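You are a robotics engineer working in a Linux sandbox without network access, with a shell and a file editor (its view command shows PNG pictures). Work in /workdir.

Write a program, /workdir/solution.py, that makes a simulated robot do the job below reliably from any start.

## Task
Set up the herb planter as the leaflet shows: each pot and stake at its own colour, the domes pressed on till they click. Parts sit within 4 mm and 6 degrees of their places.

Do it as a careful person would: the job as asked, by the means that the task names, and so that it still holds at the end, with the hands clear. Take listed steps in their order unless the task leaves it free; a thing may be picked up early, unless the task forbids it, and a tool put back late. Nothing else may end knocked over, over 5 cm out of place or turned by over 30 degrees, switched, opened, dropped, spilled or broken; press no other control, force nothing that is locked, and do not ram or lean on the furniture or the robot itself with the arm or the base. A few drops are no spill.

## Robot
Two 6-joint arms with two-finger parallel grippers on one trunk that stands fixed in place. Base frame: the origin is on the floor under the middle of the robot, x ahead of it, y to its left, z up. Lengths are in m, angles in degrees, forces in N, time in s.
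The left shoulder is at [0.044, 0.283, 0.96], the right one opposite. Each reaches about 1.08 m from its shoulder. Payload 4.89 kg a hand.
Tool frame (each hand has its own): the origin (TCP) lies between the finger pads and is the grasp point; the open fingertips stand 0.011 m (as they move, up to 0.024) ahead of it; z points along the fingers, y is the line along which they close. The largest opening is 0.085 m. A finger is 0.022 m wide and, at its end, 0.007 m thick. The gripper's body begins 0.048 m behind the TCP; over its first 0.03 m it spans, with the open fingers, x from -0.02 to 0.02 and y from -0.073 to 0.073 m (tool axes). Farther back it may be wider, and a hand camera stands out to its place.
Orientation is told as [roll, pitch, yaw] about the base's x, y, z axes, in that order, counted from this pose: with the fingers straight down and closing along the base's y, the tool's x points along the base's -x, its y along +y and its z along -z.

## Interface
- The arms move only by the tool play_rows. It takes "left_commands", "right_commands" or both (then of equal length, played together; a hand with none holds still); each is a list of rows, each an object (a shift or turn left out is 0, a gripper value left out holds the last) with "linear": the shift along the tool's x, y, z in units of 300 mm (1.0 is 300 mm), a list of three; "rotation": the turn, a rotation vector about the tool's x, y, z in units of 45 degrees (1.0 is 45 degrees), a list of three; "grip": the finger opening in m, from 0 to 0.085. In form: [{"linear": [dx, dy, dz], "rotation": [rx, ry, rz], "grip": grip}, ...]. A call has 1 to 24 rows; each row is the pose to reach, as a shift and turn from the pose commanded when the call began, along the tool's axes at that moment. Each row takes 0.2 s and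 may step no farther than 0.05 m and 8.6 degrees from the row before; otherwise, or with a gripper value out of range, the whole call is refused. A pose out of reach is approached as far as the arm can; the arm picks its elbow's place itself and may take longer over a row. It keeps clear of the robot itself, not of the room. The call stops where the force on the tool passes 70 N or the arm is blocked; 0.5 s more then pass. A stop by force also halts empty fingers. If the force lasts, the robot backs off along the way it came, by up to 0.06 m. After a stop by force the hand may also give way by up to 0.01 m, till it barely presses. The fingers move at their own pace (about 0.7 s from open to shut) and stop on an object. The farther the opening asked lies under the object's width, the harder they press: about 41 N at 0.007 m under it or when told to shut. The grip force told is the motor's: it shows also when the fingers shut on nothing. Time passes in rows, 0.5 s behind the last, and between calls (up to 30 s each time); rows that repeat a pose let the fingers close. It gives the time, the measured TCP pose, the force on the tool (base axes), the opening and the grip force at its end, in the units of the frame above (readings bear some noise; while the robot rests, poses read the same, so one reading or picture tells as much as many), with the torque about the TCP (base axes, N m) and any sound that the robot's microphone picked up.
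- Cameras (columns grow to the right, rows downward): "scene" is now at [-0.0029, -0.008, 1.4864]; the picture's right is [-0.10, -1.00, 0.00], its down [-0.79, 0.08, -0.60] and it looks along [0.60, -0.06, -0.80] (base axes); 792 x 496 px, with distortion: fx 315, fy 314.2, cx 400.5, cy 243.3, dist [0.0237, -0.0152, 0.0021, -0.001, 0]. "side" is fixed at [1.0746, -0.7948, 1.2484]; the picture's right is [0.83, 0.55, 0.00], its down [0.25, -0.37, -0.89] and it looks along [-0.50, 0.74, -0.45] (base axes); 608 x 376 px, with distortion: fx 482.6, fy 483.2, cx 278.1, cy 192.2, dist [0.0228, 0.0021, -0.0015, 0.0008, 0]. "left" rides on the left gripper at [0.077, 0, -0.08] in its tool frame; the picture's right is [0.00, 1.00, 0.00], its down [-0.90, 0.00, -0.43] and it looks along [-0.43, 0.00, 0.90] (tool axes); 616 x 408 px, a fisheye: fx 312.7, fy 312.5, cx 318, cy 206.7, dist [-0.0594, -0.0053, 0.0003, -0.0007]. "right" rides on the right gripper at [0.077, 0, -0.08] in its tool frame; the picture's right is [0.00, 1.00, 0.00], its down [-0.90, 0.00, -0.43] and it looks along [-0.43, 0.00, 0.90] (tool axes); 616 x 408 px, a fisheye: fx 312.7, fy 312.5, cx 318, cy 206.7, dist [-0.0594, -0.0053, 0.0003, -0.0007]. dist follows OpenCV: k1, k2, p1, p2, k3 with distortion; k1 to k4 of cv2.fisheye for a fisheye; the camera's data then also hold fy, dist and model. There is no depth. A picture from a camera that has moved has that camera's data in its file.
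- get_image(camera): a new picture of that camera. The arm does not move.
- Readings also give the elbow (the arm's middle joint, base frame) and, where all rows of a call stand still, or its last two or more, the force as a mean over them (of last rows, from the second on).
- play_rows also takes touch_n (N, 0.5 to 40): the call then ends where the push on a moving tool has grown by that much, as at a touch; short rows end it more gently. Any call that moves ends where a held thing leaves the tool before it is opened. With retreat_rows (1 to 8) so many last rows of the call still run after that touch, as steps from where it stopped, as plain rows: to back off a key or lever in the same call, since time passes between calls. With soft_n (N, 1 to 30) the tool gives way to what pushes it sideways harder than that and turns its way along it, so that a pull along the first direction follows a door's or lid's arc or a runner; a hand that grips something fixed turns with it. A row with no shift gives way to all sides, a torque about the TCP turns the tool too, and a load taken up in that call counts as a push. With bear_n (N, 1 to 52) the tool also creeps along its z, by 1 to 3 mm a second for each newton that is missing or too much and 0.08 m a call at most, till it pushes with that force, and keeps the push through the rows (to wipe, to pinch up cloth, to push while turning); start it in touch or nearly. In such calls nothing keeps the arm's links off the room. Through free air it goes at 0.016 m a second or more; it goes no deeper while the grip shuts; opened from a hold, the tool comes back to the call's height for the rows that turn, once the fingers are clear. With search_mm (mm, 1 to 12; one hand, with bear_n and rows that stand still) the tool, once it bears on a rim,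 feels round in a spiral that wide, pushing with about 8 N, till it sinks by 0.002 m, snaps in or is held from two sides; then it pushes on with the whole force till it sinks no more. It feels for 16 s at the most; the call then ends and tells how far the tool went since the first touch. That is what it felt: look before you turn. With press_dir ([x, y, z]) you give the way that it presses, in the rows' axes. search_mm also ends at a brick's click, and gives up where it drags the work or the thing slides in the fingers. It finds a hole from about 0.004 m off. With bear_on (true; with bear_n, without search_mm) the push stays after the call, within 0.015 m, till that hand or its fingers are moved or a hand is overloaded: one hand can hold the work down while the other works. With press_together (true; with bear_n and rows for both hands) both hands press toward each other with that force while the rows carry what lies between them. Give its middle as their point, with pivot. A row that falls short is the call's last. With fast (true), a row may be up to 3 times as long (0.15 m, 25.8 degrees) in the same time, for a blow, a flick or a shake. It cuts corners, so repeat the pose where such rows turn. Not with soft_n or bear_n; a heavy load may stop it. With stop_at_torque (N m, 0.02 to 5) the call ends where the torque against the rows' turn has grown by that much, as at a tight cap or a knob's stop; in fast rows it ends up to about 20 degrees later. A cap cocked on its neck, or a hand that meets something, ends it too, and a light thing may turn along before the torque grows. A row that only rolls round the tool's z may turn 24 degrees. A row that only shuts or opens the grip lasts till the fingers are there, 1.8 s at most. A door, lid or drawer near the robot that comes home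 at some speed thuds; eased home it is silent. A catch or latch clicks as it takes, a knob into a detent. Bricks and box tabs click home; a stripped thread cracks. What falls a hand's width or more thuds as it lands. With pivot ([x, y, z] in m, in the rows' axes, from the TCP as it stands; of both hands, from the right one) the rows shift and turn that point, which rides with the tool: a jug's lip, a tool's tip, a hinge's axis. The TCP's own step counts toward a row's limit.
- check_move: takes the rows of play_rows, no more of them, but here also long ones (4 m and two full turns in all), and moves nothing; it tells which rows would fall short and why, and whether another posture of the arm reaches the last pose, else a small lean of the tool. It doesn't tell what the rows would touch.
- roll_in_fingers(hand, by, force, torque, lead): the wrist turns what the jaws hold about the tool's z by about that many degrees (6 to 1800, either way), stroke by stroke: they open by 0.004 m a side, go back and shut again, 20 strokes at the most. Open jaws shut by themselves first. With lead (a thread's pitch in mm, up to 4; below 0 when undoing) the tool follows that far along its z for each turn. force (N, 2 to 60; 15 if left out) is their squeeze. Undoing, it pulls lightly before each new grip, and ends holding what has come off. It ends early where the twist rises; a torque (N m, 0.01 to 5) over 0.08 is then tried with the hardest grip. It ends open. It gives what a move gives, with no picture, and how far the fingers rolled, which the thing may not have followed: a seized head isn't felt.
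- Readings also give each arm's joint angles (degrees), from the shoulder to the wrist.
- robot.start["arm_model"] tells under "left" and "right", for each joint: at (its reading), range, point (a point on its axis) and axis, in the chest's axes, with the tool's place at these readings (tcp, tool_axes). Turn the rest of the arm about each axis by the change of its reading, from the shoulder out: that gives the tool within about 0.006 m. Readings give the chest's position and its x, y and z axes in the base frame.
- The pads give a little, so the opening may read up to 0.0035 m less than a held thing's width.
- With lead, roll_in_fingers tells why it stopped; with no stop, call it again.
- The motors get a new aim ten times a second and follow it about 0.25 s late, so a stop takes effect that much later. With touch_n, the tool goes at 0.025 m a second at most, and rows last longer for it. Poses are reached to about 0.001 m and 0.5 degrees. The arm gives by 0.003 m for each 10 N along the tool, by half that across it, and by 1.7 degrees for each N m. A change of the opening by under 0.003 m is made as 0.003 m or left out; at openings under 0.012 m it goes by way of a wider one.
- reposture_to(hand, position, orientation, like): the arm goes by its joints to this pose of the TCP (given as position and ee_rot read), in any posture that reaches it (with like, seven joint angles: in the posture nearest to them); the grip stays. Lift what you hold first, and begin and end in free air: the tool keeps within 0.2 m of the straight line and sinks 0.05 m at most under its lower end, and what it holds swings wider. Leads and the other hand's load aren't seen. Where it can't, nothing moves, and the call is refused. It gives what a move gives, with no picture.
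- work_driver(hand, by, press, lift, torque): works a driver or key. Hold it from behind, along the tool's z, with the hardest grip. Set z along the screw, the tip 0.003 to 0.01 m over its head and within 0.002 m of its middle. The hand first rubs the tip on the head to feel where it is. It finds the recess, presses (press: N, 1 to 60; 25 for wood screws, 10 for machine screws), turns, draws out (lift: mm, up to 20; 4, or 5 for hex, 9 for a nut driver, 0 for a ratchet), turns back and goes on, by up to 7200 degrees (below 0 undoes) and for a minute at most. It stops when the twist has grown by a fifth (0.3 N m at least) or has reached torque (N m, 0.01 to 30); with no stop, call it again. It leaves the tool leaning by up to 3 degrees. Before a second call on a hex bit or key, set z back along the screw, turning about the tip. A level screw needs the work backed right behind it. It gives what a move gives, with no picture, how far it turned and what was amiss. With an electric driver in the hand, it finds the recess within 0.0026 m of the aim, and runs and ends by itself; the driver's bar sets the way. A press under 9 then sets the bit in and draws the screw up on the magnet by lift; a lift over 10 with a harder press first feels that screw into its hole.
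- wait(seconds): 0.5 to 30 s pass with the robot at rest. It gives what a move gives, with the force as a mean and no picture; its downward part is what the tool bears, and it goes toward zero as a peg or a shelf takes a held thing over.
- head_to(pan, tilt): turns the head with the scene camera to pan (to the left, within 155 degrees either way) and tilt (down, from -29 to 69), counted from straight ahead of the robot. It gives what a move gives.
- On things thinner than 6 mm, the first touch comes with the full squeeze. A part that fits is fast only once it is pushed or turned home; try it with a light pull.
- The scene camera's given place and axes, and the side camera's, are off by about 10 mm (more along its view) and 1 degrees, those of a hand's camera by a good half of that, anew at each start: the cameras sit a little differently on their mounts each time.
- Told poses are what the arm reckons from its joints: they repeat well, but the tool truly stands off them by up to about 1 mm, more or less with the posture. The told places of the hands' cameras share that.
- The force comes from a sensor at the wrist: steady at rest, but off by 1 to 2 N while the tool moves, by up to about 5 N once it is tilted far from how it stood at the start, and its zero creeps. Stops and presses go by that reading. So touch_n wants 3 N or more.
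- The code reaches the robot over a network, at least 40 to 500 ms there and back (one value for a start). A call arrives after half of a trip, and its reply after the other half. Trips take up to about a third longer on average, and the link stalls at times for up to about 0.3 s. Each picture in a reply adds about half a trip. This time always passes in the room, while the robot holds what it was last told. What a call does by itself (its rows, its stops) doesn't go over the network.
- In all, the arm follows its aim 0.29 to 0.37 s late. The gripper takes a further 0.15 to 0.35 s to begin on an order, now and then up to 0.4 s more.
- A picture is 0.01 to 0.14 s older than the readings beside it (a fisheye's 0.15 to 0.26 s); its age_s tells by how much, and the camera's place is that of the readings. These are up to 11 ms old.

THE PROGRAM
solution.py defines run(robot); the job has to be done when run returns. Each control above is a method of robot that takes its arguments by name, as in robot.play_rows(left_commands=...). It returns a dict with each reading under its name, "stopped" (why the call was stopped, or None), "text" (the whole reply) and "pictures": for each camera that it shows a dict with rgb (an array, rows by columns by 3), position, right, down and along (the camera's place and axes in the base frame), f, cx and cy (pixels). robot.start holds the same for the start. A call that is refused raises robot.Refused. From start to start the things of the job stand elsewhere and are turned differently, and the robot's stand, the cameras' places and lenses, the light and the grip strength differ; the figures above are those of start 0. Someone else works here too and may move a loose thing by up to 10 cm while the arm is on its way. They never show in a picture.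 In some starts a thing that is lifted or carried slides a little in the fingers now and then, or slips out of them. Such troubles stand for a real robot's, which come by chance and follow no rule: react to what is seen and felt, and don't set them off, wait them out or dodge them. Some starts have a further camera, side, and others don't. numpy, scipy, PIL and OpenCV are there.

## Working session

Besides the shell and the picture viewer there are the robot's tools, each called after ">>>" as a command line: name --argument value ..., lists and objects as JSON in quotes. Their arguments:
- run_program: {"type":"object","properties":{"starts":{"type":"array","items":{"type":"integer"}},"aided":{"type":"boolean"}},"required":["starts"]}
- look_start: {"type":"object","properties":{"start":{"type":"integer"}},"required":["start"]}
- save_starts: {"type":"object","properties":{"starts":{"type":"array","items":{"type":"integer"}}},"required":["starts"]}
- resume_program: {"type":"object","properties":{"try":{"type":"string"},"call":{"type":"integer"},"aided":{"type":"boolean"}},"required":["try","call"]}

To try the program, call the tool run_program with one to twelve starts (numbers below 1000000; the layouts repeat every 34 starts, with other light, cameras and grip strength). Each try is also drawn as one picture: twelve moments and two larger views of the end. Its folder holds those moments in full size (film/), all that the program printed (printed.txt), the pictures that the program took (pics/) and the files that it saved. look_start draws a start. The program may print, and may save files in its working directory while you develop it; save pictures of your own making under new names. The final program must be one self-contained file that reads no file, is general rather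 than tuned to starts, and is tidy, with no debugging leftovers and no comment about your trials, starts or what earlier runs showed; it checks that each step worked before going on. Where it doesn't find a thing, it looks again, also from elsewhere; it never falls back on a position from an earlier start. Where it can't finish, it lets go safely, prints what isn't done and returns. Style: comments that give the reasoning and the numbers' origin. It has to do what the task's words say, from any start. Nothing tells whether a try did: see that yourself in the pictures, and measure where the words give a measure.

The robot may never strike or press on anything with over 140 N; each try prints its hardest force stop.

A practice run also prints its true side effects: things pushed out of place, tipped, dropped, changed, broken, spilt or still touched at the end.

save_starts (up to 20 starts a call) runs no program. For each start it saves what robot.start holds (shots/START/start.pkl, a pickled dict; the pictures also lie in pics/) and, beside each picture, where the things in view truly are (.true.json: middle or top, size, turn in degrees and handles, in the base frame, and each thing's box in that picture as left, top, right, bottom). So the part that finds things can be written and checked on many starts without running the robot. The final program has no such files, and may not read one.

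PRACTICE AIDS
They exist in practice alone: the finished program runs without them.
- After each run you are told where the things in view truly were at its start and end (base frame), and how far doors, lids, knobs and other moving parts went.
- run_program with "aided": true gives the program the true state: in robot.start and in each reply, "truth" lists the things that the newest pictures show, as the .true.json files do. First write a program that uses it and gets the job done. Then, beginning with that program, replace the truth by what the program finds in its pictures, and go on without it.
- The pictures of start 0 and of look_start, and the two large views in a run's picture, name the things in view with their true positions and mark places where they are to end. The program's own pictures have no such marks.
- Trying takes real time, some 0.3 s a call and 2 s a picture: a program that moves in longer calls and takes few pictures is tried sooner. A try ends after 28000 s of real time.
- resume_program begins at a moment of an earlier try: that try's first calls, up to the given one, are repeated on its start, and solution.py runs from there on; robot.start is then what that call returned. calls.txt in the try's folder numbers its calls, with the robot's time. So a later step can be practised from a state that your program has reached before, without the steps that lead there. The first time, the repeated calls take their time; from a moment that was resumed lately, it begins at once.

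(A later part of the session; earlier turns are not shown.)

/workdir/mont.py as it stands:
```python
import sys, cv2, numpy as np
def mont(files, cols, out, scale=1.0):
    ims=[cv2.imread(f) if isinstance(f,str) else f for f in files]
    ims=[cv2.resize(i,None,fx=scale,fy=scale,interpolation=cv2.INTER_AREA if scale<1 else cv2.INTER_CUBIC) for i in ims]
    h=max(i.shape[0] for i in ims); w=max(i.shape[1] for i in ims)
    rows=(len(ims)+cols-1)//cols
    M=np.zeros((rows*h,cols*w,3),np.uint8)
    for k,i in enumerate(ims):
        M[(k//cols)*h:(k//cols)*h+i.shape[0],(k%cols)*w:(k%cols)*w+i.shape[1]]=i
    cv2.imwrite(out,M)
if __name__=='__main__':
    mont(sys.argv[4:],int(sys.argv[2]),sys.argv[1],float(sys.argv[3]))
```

View /workdir/runs/003_start2/pics/000_side.png

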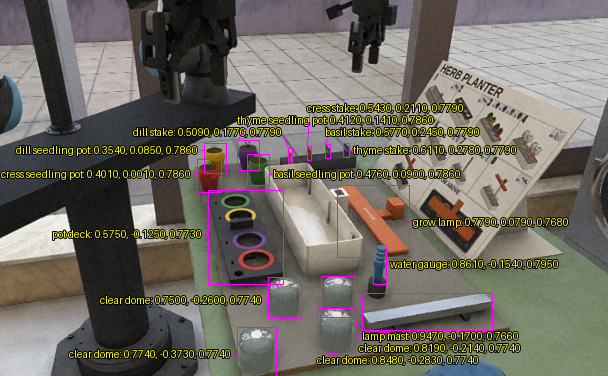

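```bash
cd /workdir; python3 - <<'EOF'
import cv2
from mont import mont
ims=[]
for s in (31,5,7,22,26,19):
    im=cv2.imread(f'shots/{s}/pics/000_side.png')
    ims.append(im)
mont(ims,2,'v/a.png',1.3)
EOF
```

```text
(no output)
```

View /workdir/v/a.png

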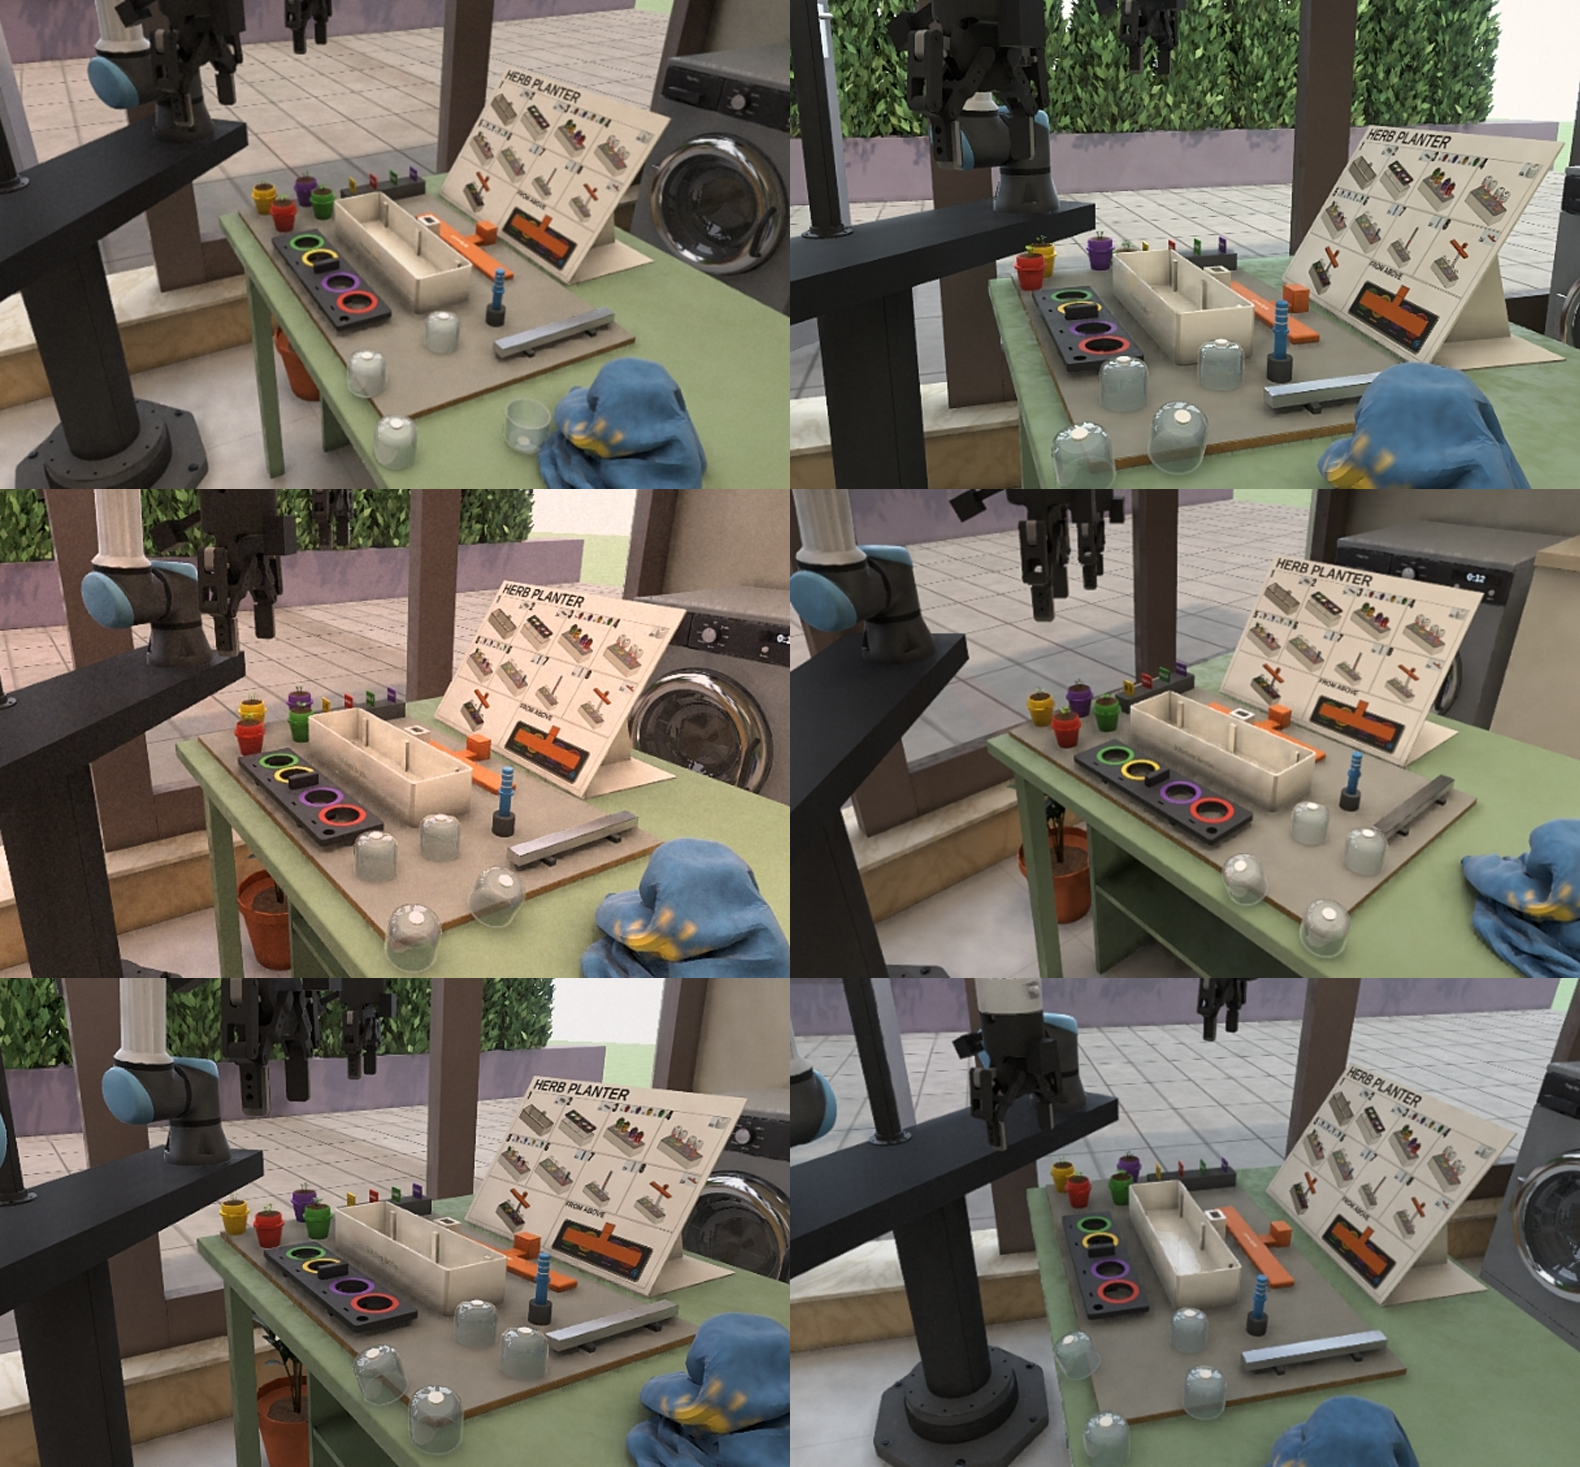

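```bash
cd /workdir; cat > lib0.py <<'EOF'
import numpy as np, cv2, json, pickle, time
from scipy.spatial.transform import Rotation as Rot, Slerp
R0=np.diag([-1.,1,-1])
def rz(d): return Rot.from_euler('z',d,degrees=True).as_matrix()
def ry(d): return Rot.from_euler('y',d,degrees=True).as_matrix()
def rx(d): return Rot.from_euler('x',d,degrees=True).as_matrix()
def from_rpy(e): return Rot.from_euler('xyz',e,degrees=True).as_matrix()@R0
def to_rpy(R): return Rot.from_matrix(R@R0).as_euler('xyz',degrees=True)
def down(yaw): return rz(yaw)@R0
class B:
    def __init__(s,robot):
        s.r=robot; s.last=robot.start; s.n=0
        s.cmd={h:s.pose(h) for h in('left','right')}
    def pose(s,h): return np.array(s.last[h+'_position']),from_rpy(s.last[h+'_ee_rot'])
    def rows(s,h,poses,grip=None):
        p0,Q0=s.cmd[h]; out=[]
        for p,R in poses:
            d={'linear':(Q0.T@(p-p0)/0.3).tolist(),'rotation':(Rot.from_matrix(Q0.T@R).as_rotvec(degrees=True)/45).tolist()}
            if grip is not None: d['grip']=grip
            out.append(d)
        return out
    def path(s,a,b,step=0.045,ang=8.0):
        n=max(1,int(np.ceil(max(np.linalg.norm(b[0]-a[0])/step,np.degrees(Rot.from_matrix(a[1].T@b[1]).magnitude())/ang))))
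        sl=Slerp([0,1],Rot.from_matrix([a[1],b[1]]))
        return [(a[0]+(b[0]-a[0])*k/n,sl(k/n).as_matrix()) for k in range(1,n+1)]
    def move(s,h,p,R=None,grip=None,step=0.045,ang=8.0,**kw):
        p=np.array(p,float); R=s.cmd[h][1] if R is None else R
        P=s.path(s.cmd[h],(p,R),step,ang)
        while P:
            c,P=P[:24],P[24:]
            s.last=s.r.play_rows(**{h+'_commands':s.rows(h,c,grip)},**kw)
            s.cmd[h]=c[-1]
            if s.last['stopped']:
                print('STOP',s.last['stopped']); s.cmd[h]=s.pose(h); break
        q,Q=s.pose(h)
        print(h,'t',s.last['time_s'],'at',q,'err mm',np.round((q-p)*1e3,1),'rot',np.round(Rot.from_matrix(Q@R.T).as_rotvec(degrees=True),2),'F',s.last[h+'_contact_force'],'op',s.last[h+'_opening'],s.last[h+'_grasp_force'],'J',s.last[h+'_joint angles'],list(s.last.get('pictures',{})))
        return s.last
    def shot(s,cam,name):
        r=s.r.get_image(camera=cam); pic=r['pictures'][cam]
        pickle.dump({'pic':pic,'r':{k:v for k,v in r.items() if k!='pictures'}},open(name+'.pkl','wb'))
        cv2.imwrite(name+'.png',pic['rgb'][...,::-1])
        return pic
EOF
cat > mk.sh <<'EOF'
#!/bin/bash
cat "$@" > /workdir/solution.py
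EOF
chmod +x mk.sh
cat > e1.py <<'EOF'
def run(robot):
    b=B(robot)
    O=np.array([0.575,-0.125,0]); Y=-45; W=rz(Y)
    def w(u,v,z): return O+W@np.array([u/1e3,v/1e3,z])
    def look(h,target,yaw,dist,name,pitch=0):
        R=rz(yaw)@ry(-pitch)@R0
        al=R@np.array([-0.43,0,0.903]); c=target-al*dist
        p=c-R@np.array([0.077,0,-0.08])
        b.move(h,p,R); b.shot(h,name)
    r=b.move('left',w(-50,150,1.05),down(45))
    print(r['text'])
    look('left',w(0,470,0.9),45,0.33,'leaf0',25)
    look('left',w(-90,490,0.95),45,0.22,'leaf1',25)
    look('left',w(90,490,0.95),45,0.22,'leaf2',25)
    look('left',w(90,430,0.85),45,0.22,'leaf3',20)
    look('left',w(-90,430,0.85),45,0.22,'leaf4',20)
    look('left',w(0,130,0.8),45,0.27,'tank0',-25)
    look('left',w(0,250,0.78),45,0.22,'lamp0',0)
    look('left',w(0,0,0.78),45,0.24,'deck0',-25)
    look('left',w(-260,240,0.78),45,0.22,'stakes0',0)
    look('left',w(-260,40,0.78),45,0.24,'pots0',0)
    b.move('left',w(-300,200,1.1),down(0))
    b.move('right',w(200,-100,1.1),down(0))
    look('right',w(270,30,0.78),0,0.24,'domes0',0)
    look('right',w(270,220,0.78),0,0.24,'mast0',0)
    look('right',w(80,0,0.78),45,0.2,'deck1',-15)
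    look('right',w(80,130,0.8),45,0.2,'tank1',0)
    print(robot.check_move(right_commands=[{'linear':[0,0,-.1]}]))
EOF
./mk.sh lib0.py e1.py
```

```text
(no output)
```

>>> run_program --starts '[2]' --aided true

```text
start 2: the program ran to its end; ended at 41 s after 32 calls; force stops 0; side effects: none; picture: runs/004_start2/film.png
truly, at the start (base frame, m): pot deck middle [0.575, -0.125, 0.773], turned -45.0 degrees; basil seedling pot middle [0.476, 0.09, 0.786], turned -45.0 degrees; basil stake middle [0.577, 0.245, 0.779], turned -45.0 degrees; dill seedling pot middle [0.354, 0.085, 0.786], turned -45.0 degrees; dill stake middle [0.509, 0.177, 0.779], turned -45.0 degrees; thyme seedling pot middle [0.412, 0.141, 0.786], turned -45.0 degrees; thyme stake middle [0.611, 0.278, 0.779], turned -45.0 degrees; cress seedling pot middle [0.401, 0.001, 0.786], turned 76.0 degrees; cress stake middle [0.543, 0.211, 0.779], turned -45.0 degrees; water gauge middle [0.861, -0.154, 0.795], turned -45.0 degrees; lamp mast middle [0.947, -0.17, 0.766], turned -45.0 degrees; grow lamp middle [0.779, 0.079, 0.768], turned -45.0 degrees; clear dome middle [0.819, -0.214, 0.774], turned 53.0 degrees; clear dome middle [0.774, -0.373, 0.774], turned 120.0 degrees; clear dome middle [0.848, -0.283, 0.774], turned -45.0 degrees; clear dome middle [0.75, -0.26, 0.774], turned 32.0 degrees
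truly, at the end (base frame, m): pot deck middle [0.575, -0.125, 0.773], turned -45.0 degrees; basil seedling pot middle [0.476, 0.09, 0.786], turned -45.0 degrees; basil stake middle [0.577, 0.245, 0.779], turned -45.0 degrees; dill seedling pot middle [0.354, 0.085, 0.786], turned -45.0 degrees; dill stake middle [0.509, 0.177, 0.779], turned -45.0 degrees; thyme seedling pot middle [0.412, 0.141, 0.786], turned -45.0 degrees; thyme stake middle [0.611, 0.278, 0.779], turned -45.0 degrees; cress seedling pot middle [0.401, 0.001, 0.786], turned 76.0 degrees; cress stake middle [0.543, 0.211, 0.779], turned -45.0 degrees; water gauge middle [0.861, -0.154, 0.795], turned -45.0 degrees; lamp mast middle [0.947, -0.17, 0.766], turned -45.0 degrees; grow lamp middle [0.779, 0.079, 0.768], turned -45.0 degrees; clear dome middle [0.819, -0.214, 0.774], turned 53.0 degrees; clear dome middle [0.774, -0.373, 0.774], turned 120.0 degrees; clear dome middle [0.848, -0.283, 0.774], turned -45.0 degrees; clear dome middle [0.75, -0.26, 0.774], turned 32.0 degrees
 ] F [-0.4, -0.6, -0.4] op 0.0851 0.2 J [15.8, 37.8, 0.0, 75.2, 112.7, 90.1, -29.3] []
{'stopped': None, 'text': 'every row is in reach', 'every row is in reach': '', 'truth': [{'name': 'pot deck', 'centre': [0.575, -0.125, 0.773], 'size': [0.31, 0.09, 0.028], 'yaw': -45.0, 'tilt': 0, 'foot_top_z': [0.759, 0.787]}, {'name': 'basil seedling pot', 'centre': [0.476, 0.09, 0.786], 'size': [0.052, 0.052, 0.07], 'yaw': -45.0, 'tilt': 0, 'foot_top_z': [0.751, 0.821]}, {'name': 'basil stake', 'centre': [0.577, 0.245, 0.779], 'size': [0.03, 0.003, 0.056], 'yaw': -45.0, 'tilt': 0, 'foot_top_z': [0.751, 0.807]}, {'name': 'dill seedling pot', 'centre': [0.354, 0.085, 0.786], 'size': [0.052, 0.052, 0.07], 'yaw': -45.0, 'tilt': 0, 'foot_top_z':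 [0.751, 0.821]}, {'name': 'dill stake', 'centre': [0.509, 0.177, 0.779], 'size': [0.03, 0.003, 0.056], 'yaw': -45.0, 'tilt': 0, 'foot_top_z': [0.751, 0.807]}, {'name': 'thyme seedling pot', 'centre': [0.412, 0.141, 0.786], 'size': [0.052, 0.052, 0.07], 'yaw': -45.0, 'tilt': 0, 'foot_top_z': [0.751, 0.821]}, {'name': 'thyme stake', 'centre': [0.611, 0.278, 0.779], 'size': [0.03, 0.003, 0.056], 'yaw': -45.0, 'tilt': 0, 'foot_top_z': [0.751, 0.807]}, {'name': 'cress seedling pot', 'centre': [0.401, 0.001, 0.786], 'size': [0.052, 0.052, 0.07], 'yaw': 76.0, 'tilt': 0, 'foot_top_z': [0.751, 0.821]}, {'name': 'cress stake', 'centre': [0.543, 0.211, 0.779], 'size': [0.03, 0.003, 0.056], 'yaw': -45.0, 'tilt': 0, 'foot_top_z': [0.751, 0.807]}, {'name': 'water gauge', 'centre': [0.861, -0.154, 0.795], 'size': [0.019, 0.019, 0.089], 'yaw': -45.0, 'tilt': 0, 'foot_top_z': [0.751, 0.84]}, {'name': 'lamp mast', 'centre': [0.947, -0.17, 0.766], 'size': [0.022, 0.014, 0.2], 'yaw': -45.0, 'tilt': 90, 'foot_top_z': [0.759, 0.773]}, {'name': 'grow lamp', 'centre': [0.779, 0.079, 0.768], 'size': [0.27, 0.089, 0.034], 'yaw': -45.0, 'tilt': 0, 'foot_top_z': [0.751, 0.785]}, {'name': 'clear dome', 'centre': [0.819, -0.214, 0.774], 'size': [0.051, 0.051, 0.047], 'yaw': 53.0, 'tilt': 0, 'foot_top_z': [0.751, 0.798]}, {'name': 'clear dome', 'centre': [0.774, -0.373, 0.774], 'size': [0.051, 0.051, 0.047], 'yaw': 120.0, 'tilt': 0, 'foot_top_z': [0.751, 0.798]}, {'name': 'clear dome', 'centre': [0.848, -0.283, 0.774], 'size': [0.051, 0.051, 0.047], 'yaw': -45.0, 'tilt': 0, 'foot_top_z': [0.751, 0.798]}, {'name': 'clear dome', 'centre': [0.75, -0.26, 0.774], 'size': [0.051, 0.051, 0.047], 'yaw': 32.0, 'tilt': 0, 'foot_top_z': [0.751, 0.798]}], 'pictures': {}}
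```

```bash
cd /workdir; ls runs/004_start2 runs/004_start2/pics; cut -c1-330 runs/004_start2/printed.txt | head -60; cat runs/004_start2/calls.txt | cut -c1-200 | head; cd runs/004_start2; python3 ../../mont.py ../../v/a.png 2 1.3 leaf0.png leaf1.png leaf2.png leaf3.png leaf4.png
```

```text
runs/004_start2:
calls.txt
deck0.pkl
deck0.png
deck1.pkl
deck1.png
domes0.pkl
domes0.png
film
film.png
lamp0.pkl
lamp0.png
leaf0.pkl
leaf0.png
leaf1.pkl
leaf1.png
leaf2.pkl
leaf2.png
leaf3.pkl
leaf3.png
leaf4.pkl
leaf4.png
mast0.pkl
mast0.png
pics
pots0.pkl
pots0.png
printed.txt
solution.py
stakes0.pkl
stakes0.png
tank0.pkl
tank0.png
tank1.pkl
tank1.png

runs/004_start2/pics:
000_left.json
000_left.png
000_right.json
000_right.png
000_scene.json
000_scene.png
000_side.json
000_side.png
003_left.json
003_left.png
006_left.json
006_left.png
008_left.json
008_left.png
010_left.json
010_left.png
013_left.json
013_left.png
015_left.json
015_left.png
018_left.json
018_left.png
020_left.json
020_left.png
023_left.json
023_left.png
025_left.json
025_left.png
030_right.json
030_right.png
033_right.json
033_right.png
035_right.json
035_right.png
037_right.json
037_right.png
left t 2.1 at [0.6454 0.0157 1.0499] err mm [-0.3 -0.7 -0.1] rot [0.42 0.14 0.3 ] F [-0.3, -0.5, -0.7] op 0.0851 0.0 J [23.9, 29.6, 0.0, 65.9, 95.2, 90.3, 69.1] []
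time_s: 2.1
left_position: [0.6454, 0.0157, 1.0499]
left_ee_rot: [0.4, -0.2, 45.3]
left_contact_force: [-0.3, -0.5, -0.7]
left_wrist_torque: [0.06, -0.03, -0.01]
left_opening: 0.0851
left_grasp_force: 0.0
left_joint angles: [23.9, 29.6, 0.0, 65.9, 95.2, 90.3, 69.1]
left_elbow: [0.249, 0.3291, 1.33]
right_position: [0.6498, -0.3094, 1.0988]
right_ee_rot: [0.0, -0.1, -0.1]
right_contact_force: [-0.2, -0.1, 0.2]
right_wrist_torque: [0.02, -0.03, -0.02]
right_opening: 0.0851
right_grasp_force: 0.1
right_joint angles: [-2.3, 12.8, 0.0, 82.1, 95.0, 90.0, -2.2]
right_elbow: [0.154, -0.417, 1.374]
left joints allow a turn about the tool's z of: [240.0, -100.0]
chest position: [-0.0, 0.0001, 0.96]
chest axes: [[1.0, -0.0001, 0.0], [0.0001, 1.0, 0.0001], [0.0, -0.0001, 1.0]]
head pan, tilt: [-7.9, 52.9]
left t 3.9 at [0.8004 0.1012 1.0692] err mm [-0.2  0.6 -0.9] rot [-0.14  0.14  0.3 ] F [1.1, -0.2, 0.2] op 0.0851 0.0 J [20.3, 40.0, 0.0, 52.3, 103.1, 112.4, 63.5] []
left t 6.1 at [0.811  0.2382 1.0494] err mm [-0.1 -0.2 -0.7] rot [-0.2  -0.06  0.22] F [0.2, 0.6, -0.1] op 0.0851 0.1 J [9.8, 32.9, 0.0, 68.0, 115.9, 110.1, 52.4] []
left t 8.6 at [0.9246 0.1248 1.0487] err mm [-13.8  13.7  -1.4] rot [-0.13 -0.13  0.12] F [0.2, -0.4, -0.3] op 0.0851 0.1 J [16.1, 68.8, 0.0, 1.6, 83.1, 111.7, 58.8] []
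left t 10.6 at [0.8885 0.0892 0.9547] err mm [-13.8  14.2  -0.8] rot [-0.06 -0.2   0.03] F [0.7, -0.2, 0.0] op 0.0851 0.1 J [17.9, 58.3, 0.0, 34.3, 102.2, 107.7, 61.5] []
left t 13.8 at [0.762  0.2151 0.9541] err mm [-13.   12.8  -1.4] rot [-0.13 -0.13  0.03] F [0.3, -0.4, 0.2] op 0.0851 0.1 J [11.1, 32.0, 0.0, 81.9, 125.5, 106.4, 54.5] []
left t 17.3 at [0.6772 0.0051 0.9635] err mm [-13.6  14.3  -1.5] rot [ 0.01 -0.13 -0.06] F [0.6, 0.1, 0.0] op 0.0851 0.1 J [16.4, 40.5, 0.0, 61.0, 89.1, 68.3, 59.0] []
left t 19.5 at [0.7265 0.0535 0.8981] err mm [-12.8  14.2  -0.6] rot [ 0.    0.14 -0.1 ] F [0.6, -0.1, -0.4] op 0.0851 0.1 J [18.6, 41.6, 0.0, 68.9, 110.4, 89.9, 63.5] []
left t 22.1 at [ 0.5855 -0.0866  0.9136] err mm [-13.6  14.3  -1.4] rot [-0.12 -0.26 -0.17] F [0.9, 0.3, -0.8] op 0.0851 0.0 J [25.6, 38.2, 0.0, 73.6, 103.3, 66.6, 68.6] []
left t 25.1 at [0.5347 0.2305 0.8968] err mm [-13.7  14.4  -1.9] rot [-0.42 -0.    0.  ] F [1.0, -0.4, -0.7] op 0.0851 0.1 J [6.4, 11.0, 0.0, 116.4, 127.5, 89.6, 51.4] []
left t 27.6 at [0.3871 0.0828 0.9149] err mm [-13.8  14.2  -1.8] rot [-0.   -0.14 -0.  ] F [-0.1, 0.7, 0.4] op 0.0851 0.1 J [29.3, 4.1, 0.0, 121.3, 125.6, 90.1, 74.4] []
left t 30.2 at [0.4907 0.2431 1.0978] err mm [-13.6  14.5  -2.2] rot [-0.  -0.4 -0.2] F [0.0, -0.7, 0.0] op 0.0851 0.0 J [5.6, -6.1, 0.0, 102.5, 96.7, 90.0, 5.5] []
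right t 31.4 at [ 0.645  -0.3368  1.1003] err mm [-0.7  0.3  0.3] rot [ 0.1 -0.1 -0.1] F [0.0, -0.5, -0.2] op 0.0851 0.0 J [-5.0, 11.5, 0.0, 83.5, 95.1, 89.9, -4.9] []
right t 33.4 at [ 0.7605 -0.2948  0.9165] err mm [-0.4 -0.1 -0.2] rot [ 0.   0.1 -0.1] F [-0.2, -0.9, 0.1] op 0.0851 0.2 J [-0.7, 34.1, 0.0, 78.9, 112.9, 90.0, -0.6] []
right t 35.9 at [ 0.8953 -0.1599  0.9162] err mm [ 0.   0.5 -0.5] rot [ 0.   0.  -0.1] F [-0.3, -0.7, 0.3] op 0.0851 0.0 J [8.5, 61.3, 0.0, 29.6, 90.9, 90.0, 8.6] []
right t 38.5 at [ 0.6438 -0.1697  0.8797] err mm [-0.  -0.4  0.2] rot [ 0.07 -0.21  0.13] F [0.2, -0.1, 0.0] op 0.0851 0.1 J [14.0, 33.3, 0.0, 83.9, 104.6, 97.7, -30.3] []
right t 40.5 at [ 0.7169 -0.0959  0.9003] err mm [-0.2  0.1 -0.3] rot [-0.21  0.21  0.1 ] F [-0.4, -0.6, -0.4] op 0.0851 0.2 J [15.8, 37.8, 0.0, 75.2, 112.7, 90.1, -29.3] []
{'stopped': None, 'text': 'every row is in reach', 'every row is in reach': '', 'truth': [{'name': 'pot deck', 'centre': [0.575, -0.125, 0.773], 'size': [0.31, 0.09, 0.028], 'yaw': -45.0, 'tilt': 0, 'foot_top_z': [0.759, 0.787]}, {'name': 'basil seedling pot', 'centre': [0.476, 0.09, 0.786], 'size': [0.052, 0.052, 0.07], 'yaw': 
1 2.1 s play_rows
2 3.9 s play_rows
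3 4.2 s get_image
4 6.1 s play_rows
5 6.4 s get_image
6 8.6 s play_rows
7 8.8 s get_image
8 10.6 s play_rows
9 10.9 s get_image
10 13.8 s play_rows
```

View /workdir/v/a.png

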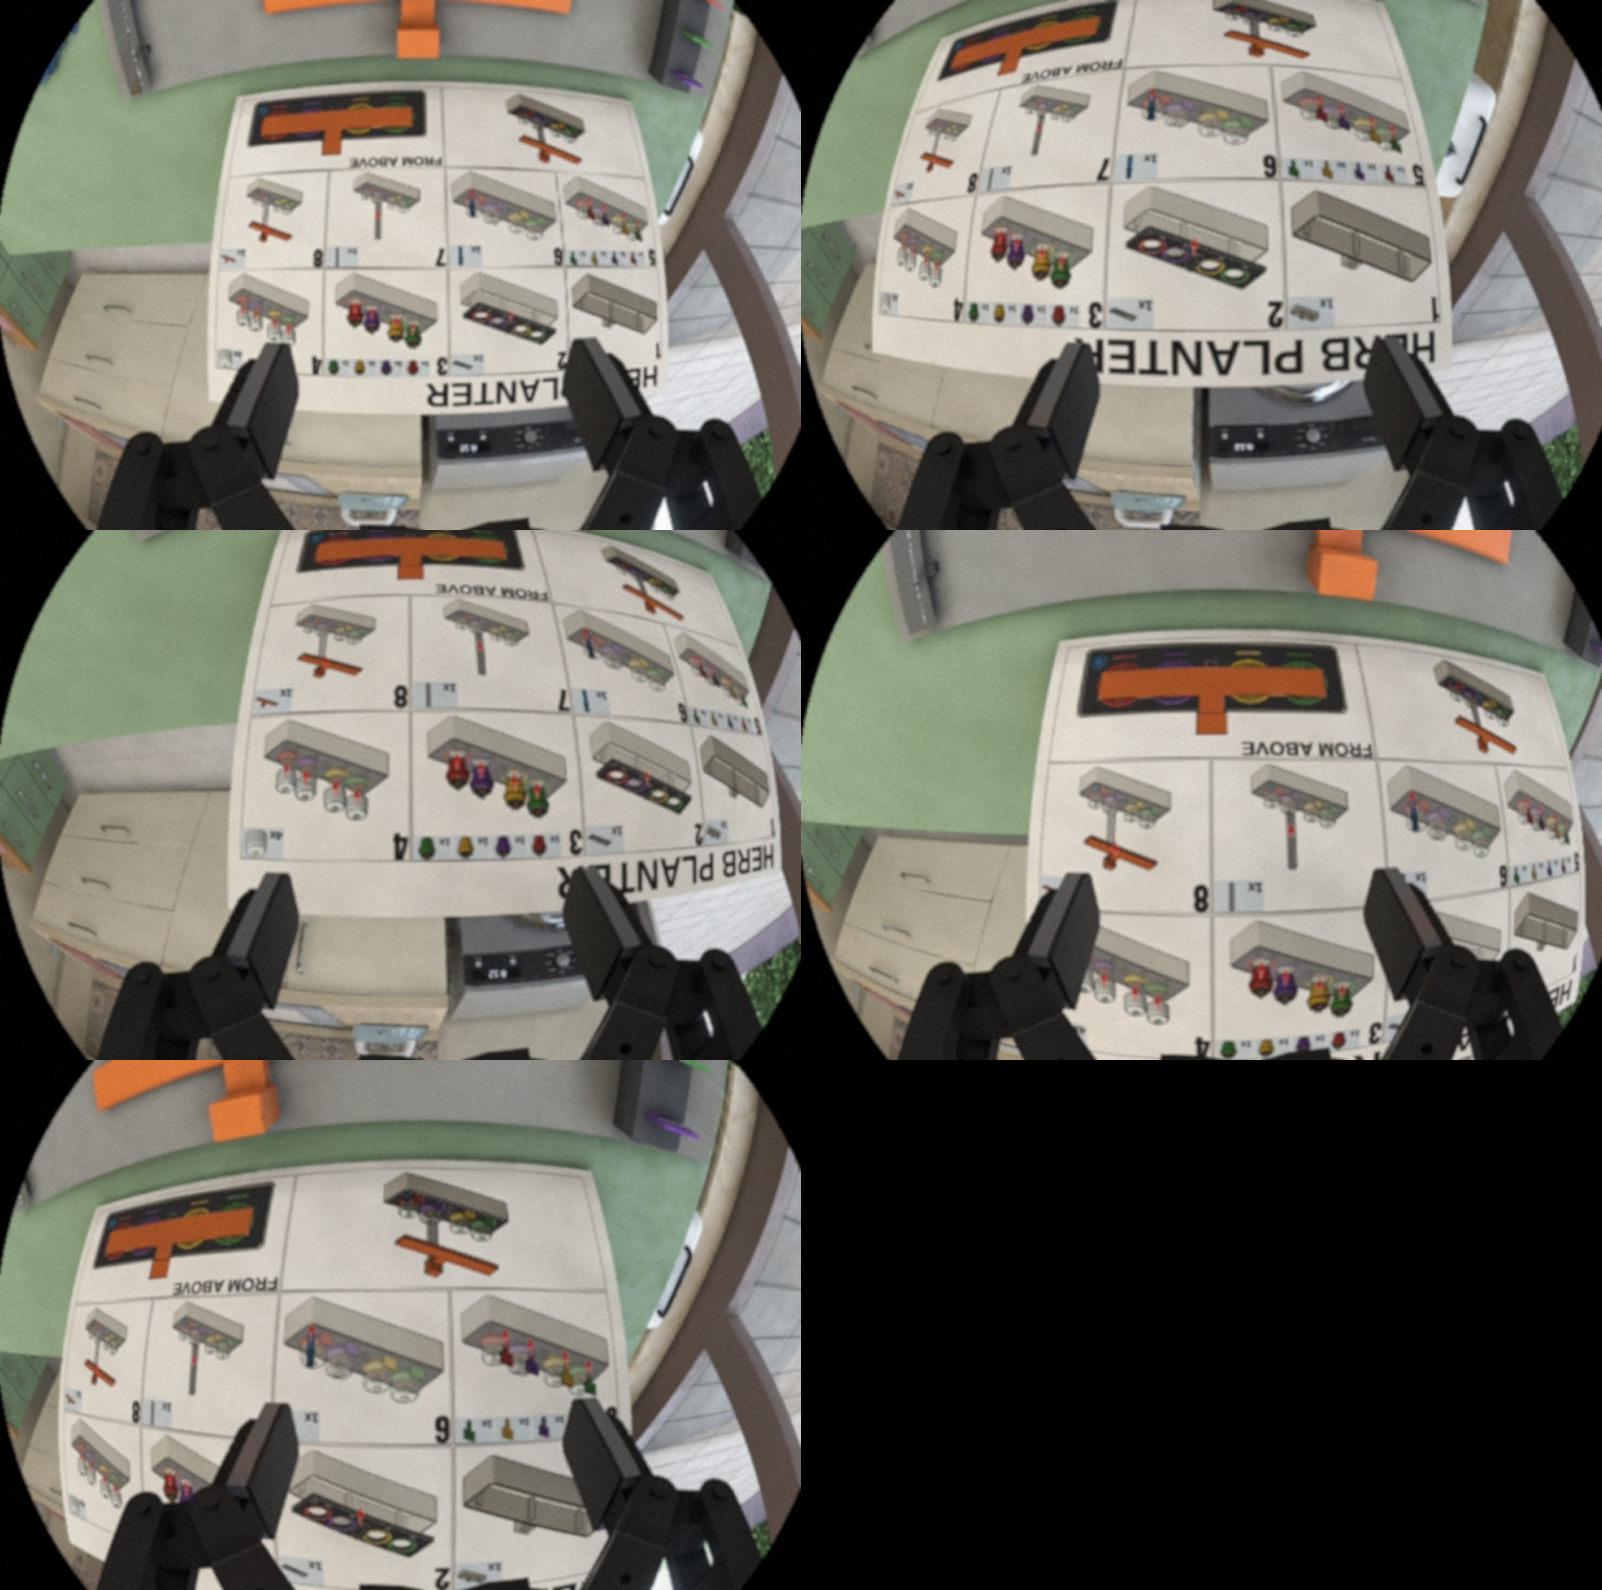

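```bash
cd /workdir; cd runs/004_start2; python3 ../../mont.py ../../v/a.png 2 1.3 tank0.png lamp0.png deck0.png stakes0.png pots0.png domes0.png;  python3 ../../mont.py ../../v/b.png 2 1.3 mast0.png deck1.png tank1.png
```

```text
(no output)
```

View /workdir/v/a.png

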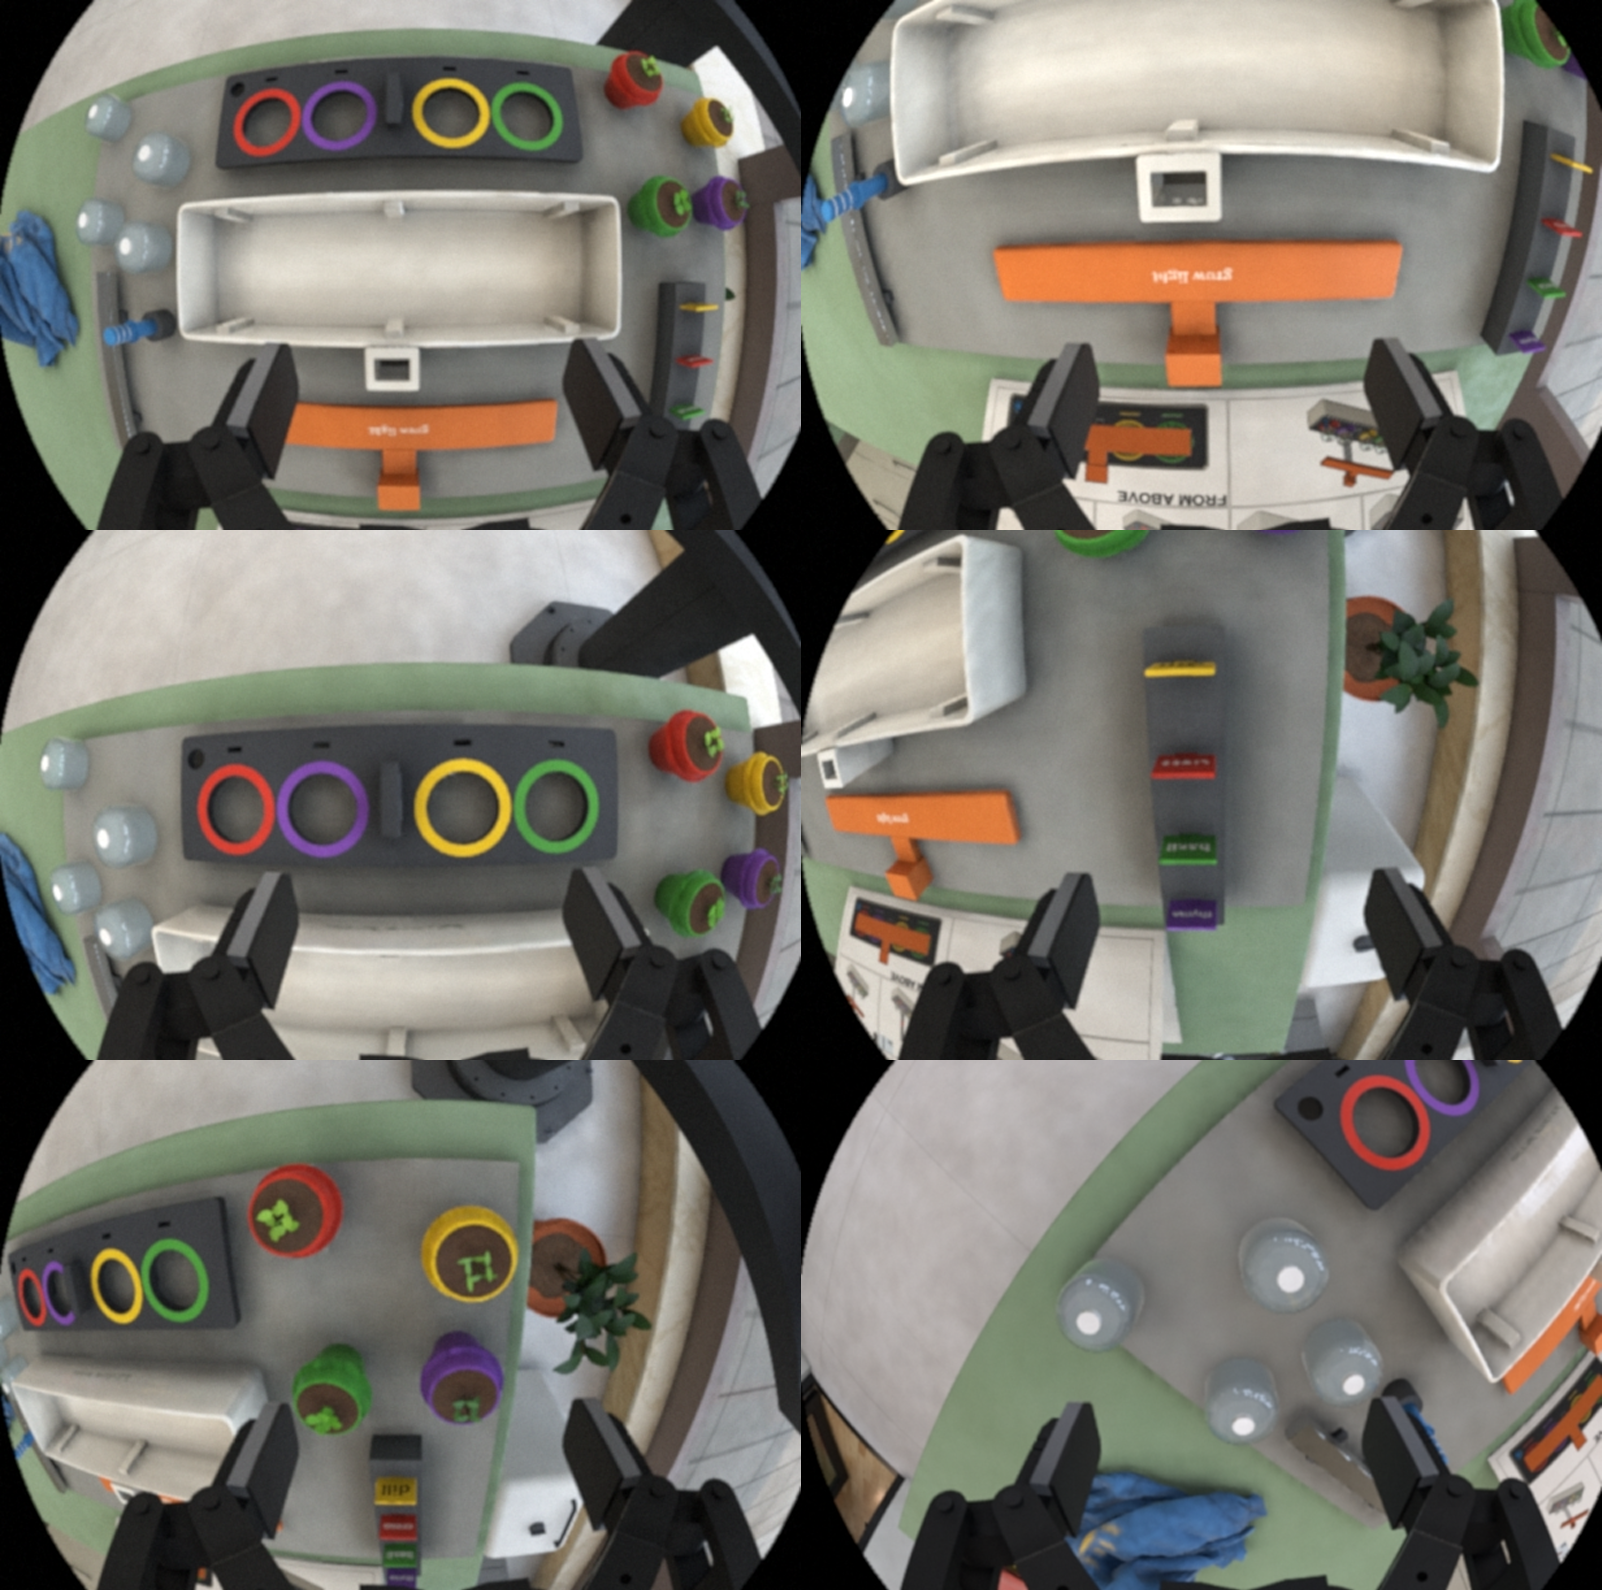

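View /workdir/v/b.png

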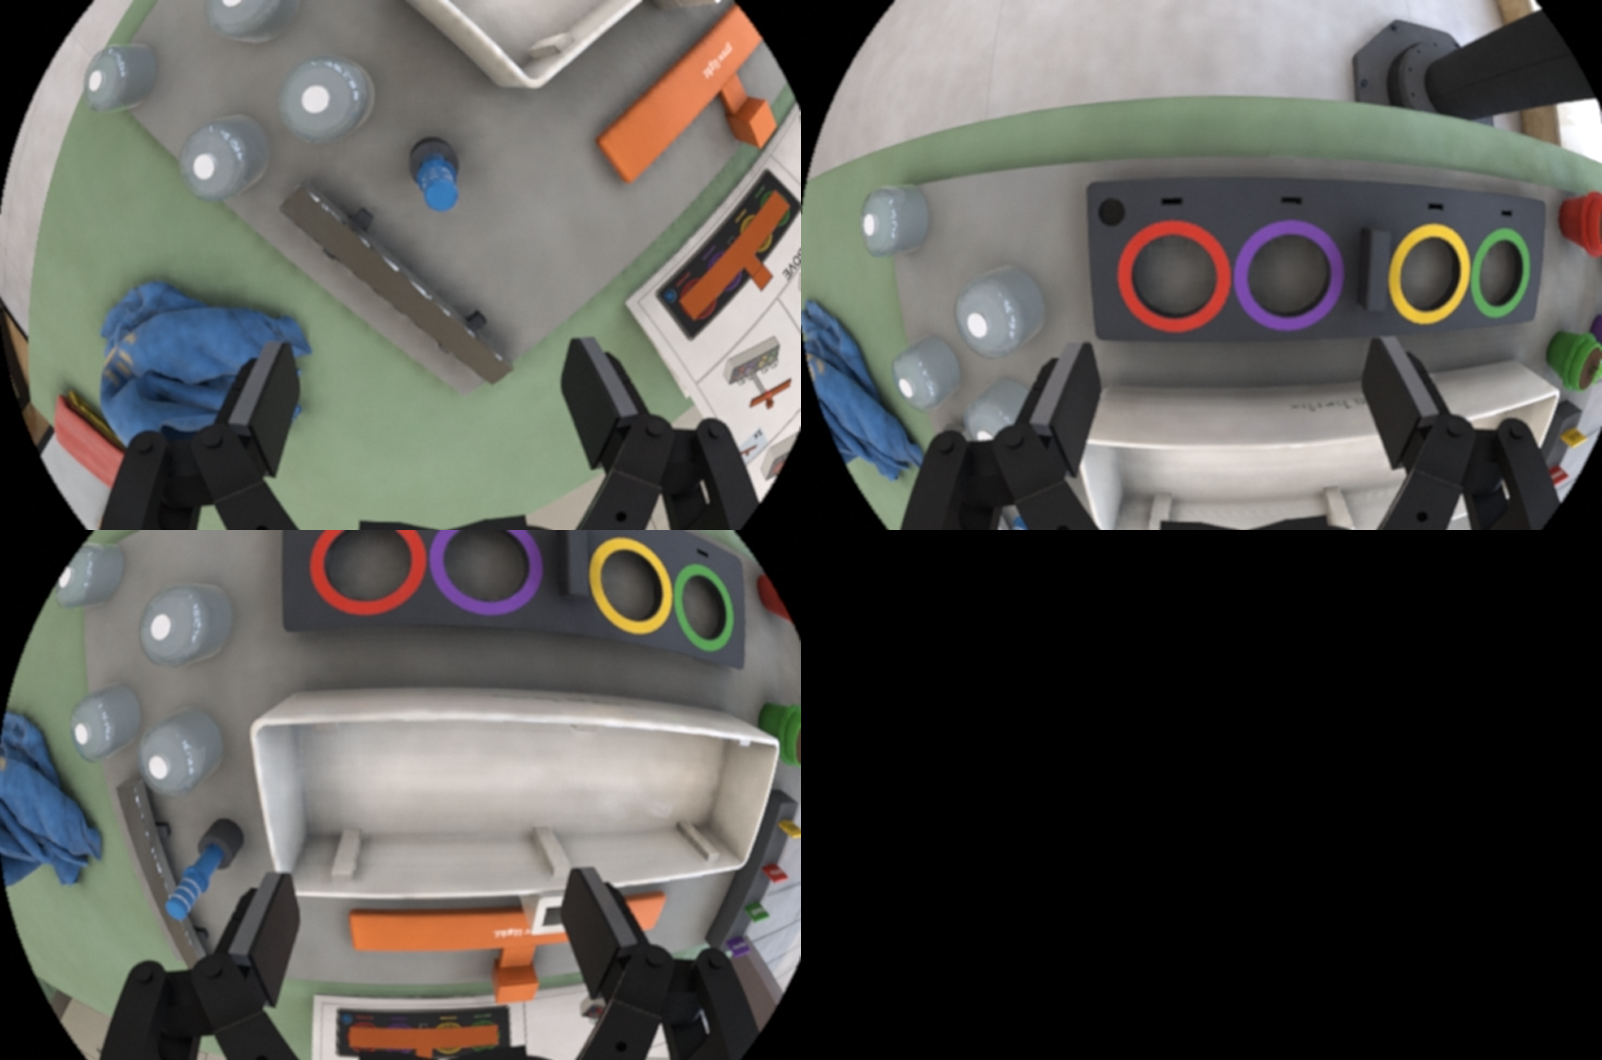

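```bash
cd /workdir; cat > kin.py <<'EOF'
class Kin:
    def __init__(s,start,h):
        m=start['arm_model'][h]; k=[0,1,3,4,5,6]
        s.q0=np.array(m['at'])[k]; s.rng=np.array(m['range'])[k]
        C=np.array(start['chest axes']).T; c=np.array(start['chest position'])
        s.pt=np.array(m['point'])[k]@C.T+c; s.ax=np.array(m['axis'])[k]@C.T
        s.ax/=np.linalg.norm(s.ax,axis=1)[:,None]
        s.tcp=C@m['tcp']+c; s.R=Rot.from_matrix(C@np.array(m['tool_axes']).T).as_matrix()
    def fk(s,q):
        Rs=Rot.from_rotvec(s.ax*np.radians(q-s.q0)[:,None]).as_matrix()
        R=np.eye(3); t=np.zeros(3); P=[];A=[]
        for i in range(6):
            P.append(R@s.pt[i]+t); A.append(R@s.ax[i])
            t=t+R@(s.pt[i]-Rs[i]@s.pt[i]); R=R@Rs[i]
        return R@s.tcp+t,R@s.R,np.array(P),np.array(A)
    def ik(s,p,R,q):
        q=np.array(q,float)
        for it in range(60):
            x,Q,P,A=s.fk(q)
            e=np.r_[p-x,0.3*Rot.from_matrix(R@Q.T).as_rotvec()]
            if np.linalg.norm(e)<2e-4: return q
            J=np.r_[np.cross(A,x-P).T,0.3*A.T]
            d=np.degrees(J.T@np.linalg.solve(J@J.T+1e-4*np.eye(6),e))
            q=np.clip(q+d*min(1,20/np.abs(d).max()),s.rng[:,0],s.rng[:,1])
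        return None
EOF
cat > e2.py <<'EOF'
def run(robot):
    b=B(robot)
    O=np.array([0.575,-0.125,0]); Y=-45; W=rz(Y)
    K={h:Kin(robot.start,h) for h in('left','right')}
    def w(u,v,z): return O+W@np.array([u/1e3,v/1e3,z])
    def look(h,target,yaw,dist,name,pitch=0):
        R=rz(yaw)@ry(-pitch)@R0
        al=R@np.array([-0.43,0,0.903]); c=target-al*dist
        p=c-R@np.array([0.077,0,-0.08])
        q=np.array(b.last[h+'_joint angles'])[[0,1,3,4,5,6]]
        top=max(p[2],b.cmd[h][0][2],0.97)
        a=b.cmd[h]
        way=[(np.r_[a[0][:2],top],a[1]),(np.r_[p[:2],top],R),(p,R)]
        for x in way:
            for y in b.path(a,x):
                q=K[h].ik(*y,q)
                if q is None: print('skip',name); return
            a=x
        for x in way: b.move(h,*x)
        b.last=robot.wait(seconds=0.5)
        print(name,b.last[h+'_position'],b.last[h+'_ee_rot'],np.round(q,1))
        b.shot(h,name)
    for h,s in(('right','R'),('left','L')):
        if h=='left': b.move('right',[0.55,-0.5,1.1],down(0))
        k=0
        for yaw,pitch,d,u,v in[(45,-25,.27,0,50),(45,0,.27,0,50),(45,15,.27,0,50),(-45,0,.27,0,50),(-45,-25,.28,0,50),(135,0,.27,0,50),(135,-25,.28,0,50),(0,0,.27,0,50),(90,0,.27,0,50),(45,-10,.17,-80,-10),(45,-10,.17,80,-10)]:
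            look(h,w(u,v,0.78),yaw,d,f'cal{s}{k}',pitch); k+=1
        if h=='right':
            look(h,w(222,182,0.8),0,0.17,'gauge0',0)
            look(h,w(222,182,0.8),-20,0.19,'gauge1',25)
            look(h,w(222,182,0.8),45,0.2,'gauge2',25)
            look(h,w(295,180,0.77),45,0.17,'mast1',10)
            look(h,w(295,230,0.77),20,0.22,'mast2',25)
            look(h,w(316,-35,0.77),0,0.16,'dome1',0)
            look(h,w(316,-35,0.77),0,0.17,'dome2',30)
            look(h,w(316,-35,0.77),90,0.17,'dome3',40)
            look(h,w(316,-35,0.77),0,0.17,'dome4',-25)
    h='left'
    look(h,w(0,200,0.8),45,0.16,'sock0',-20)
    look(h,w(0,200,0.8),-45,0.18,'sock1',0)
    look(h,w(0,200,0.8),45,0.18,'sock2',10)
    look(h,w(0,310,0.77),-45,0.18,'lamp1',10)
    look(h,w(-260,200,0.79),45,0.16,'st1',0)
    look(h,w(-260,170,0.79),45,0.18,'st2',25)
    look(h,w(-260,200,0.79),-45,0.18,'st3',25)
    look(h,w(-305,-8,0.79),45,0.16,'pot1',0)
    look(h,w(-305,-8,0.79),45,0.17,'pot2',40)
    look(h,w(-212,-34,0.79),45,0.17,'pot3',40)
    look(h,w(0,-30,0.77),45,0.2,'deck3',40)
EOF
./mk.sh lib0.py kin.py e2.py
```

```text
(no output)
```

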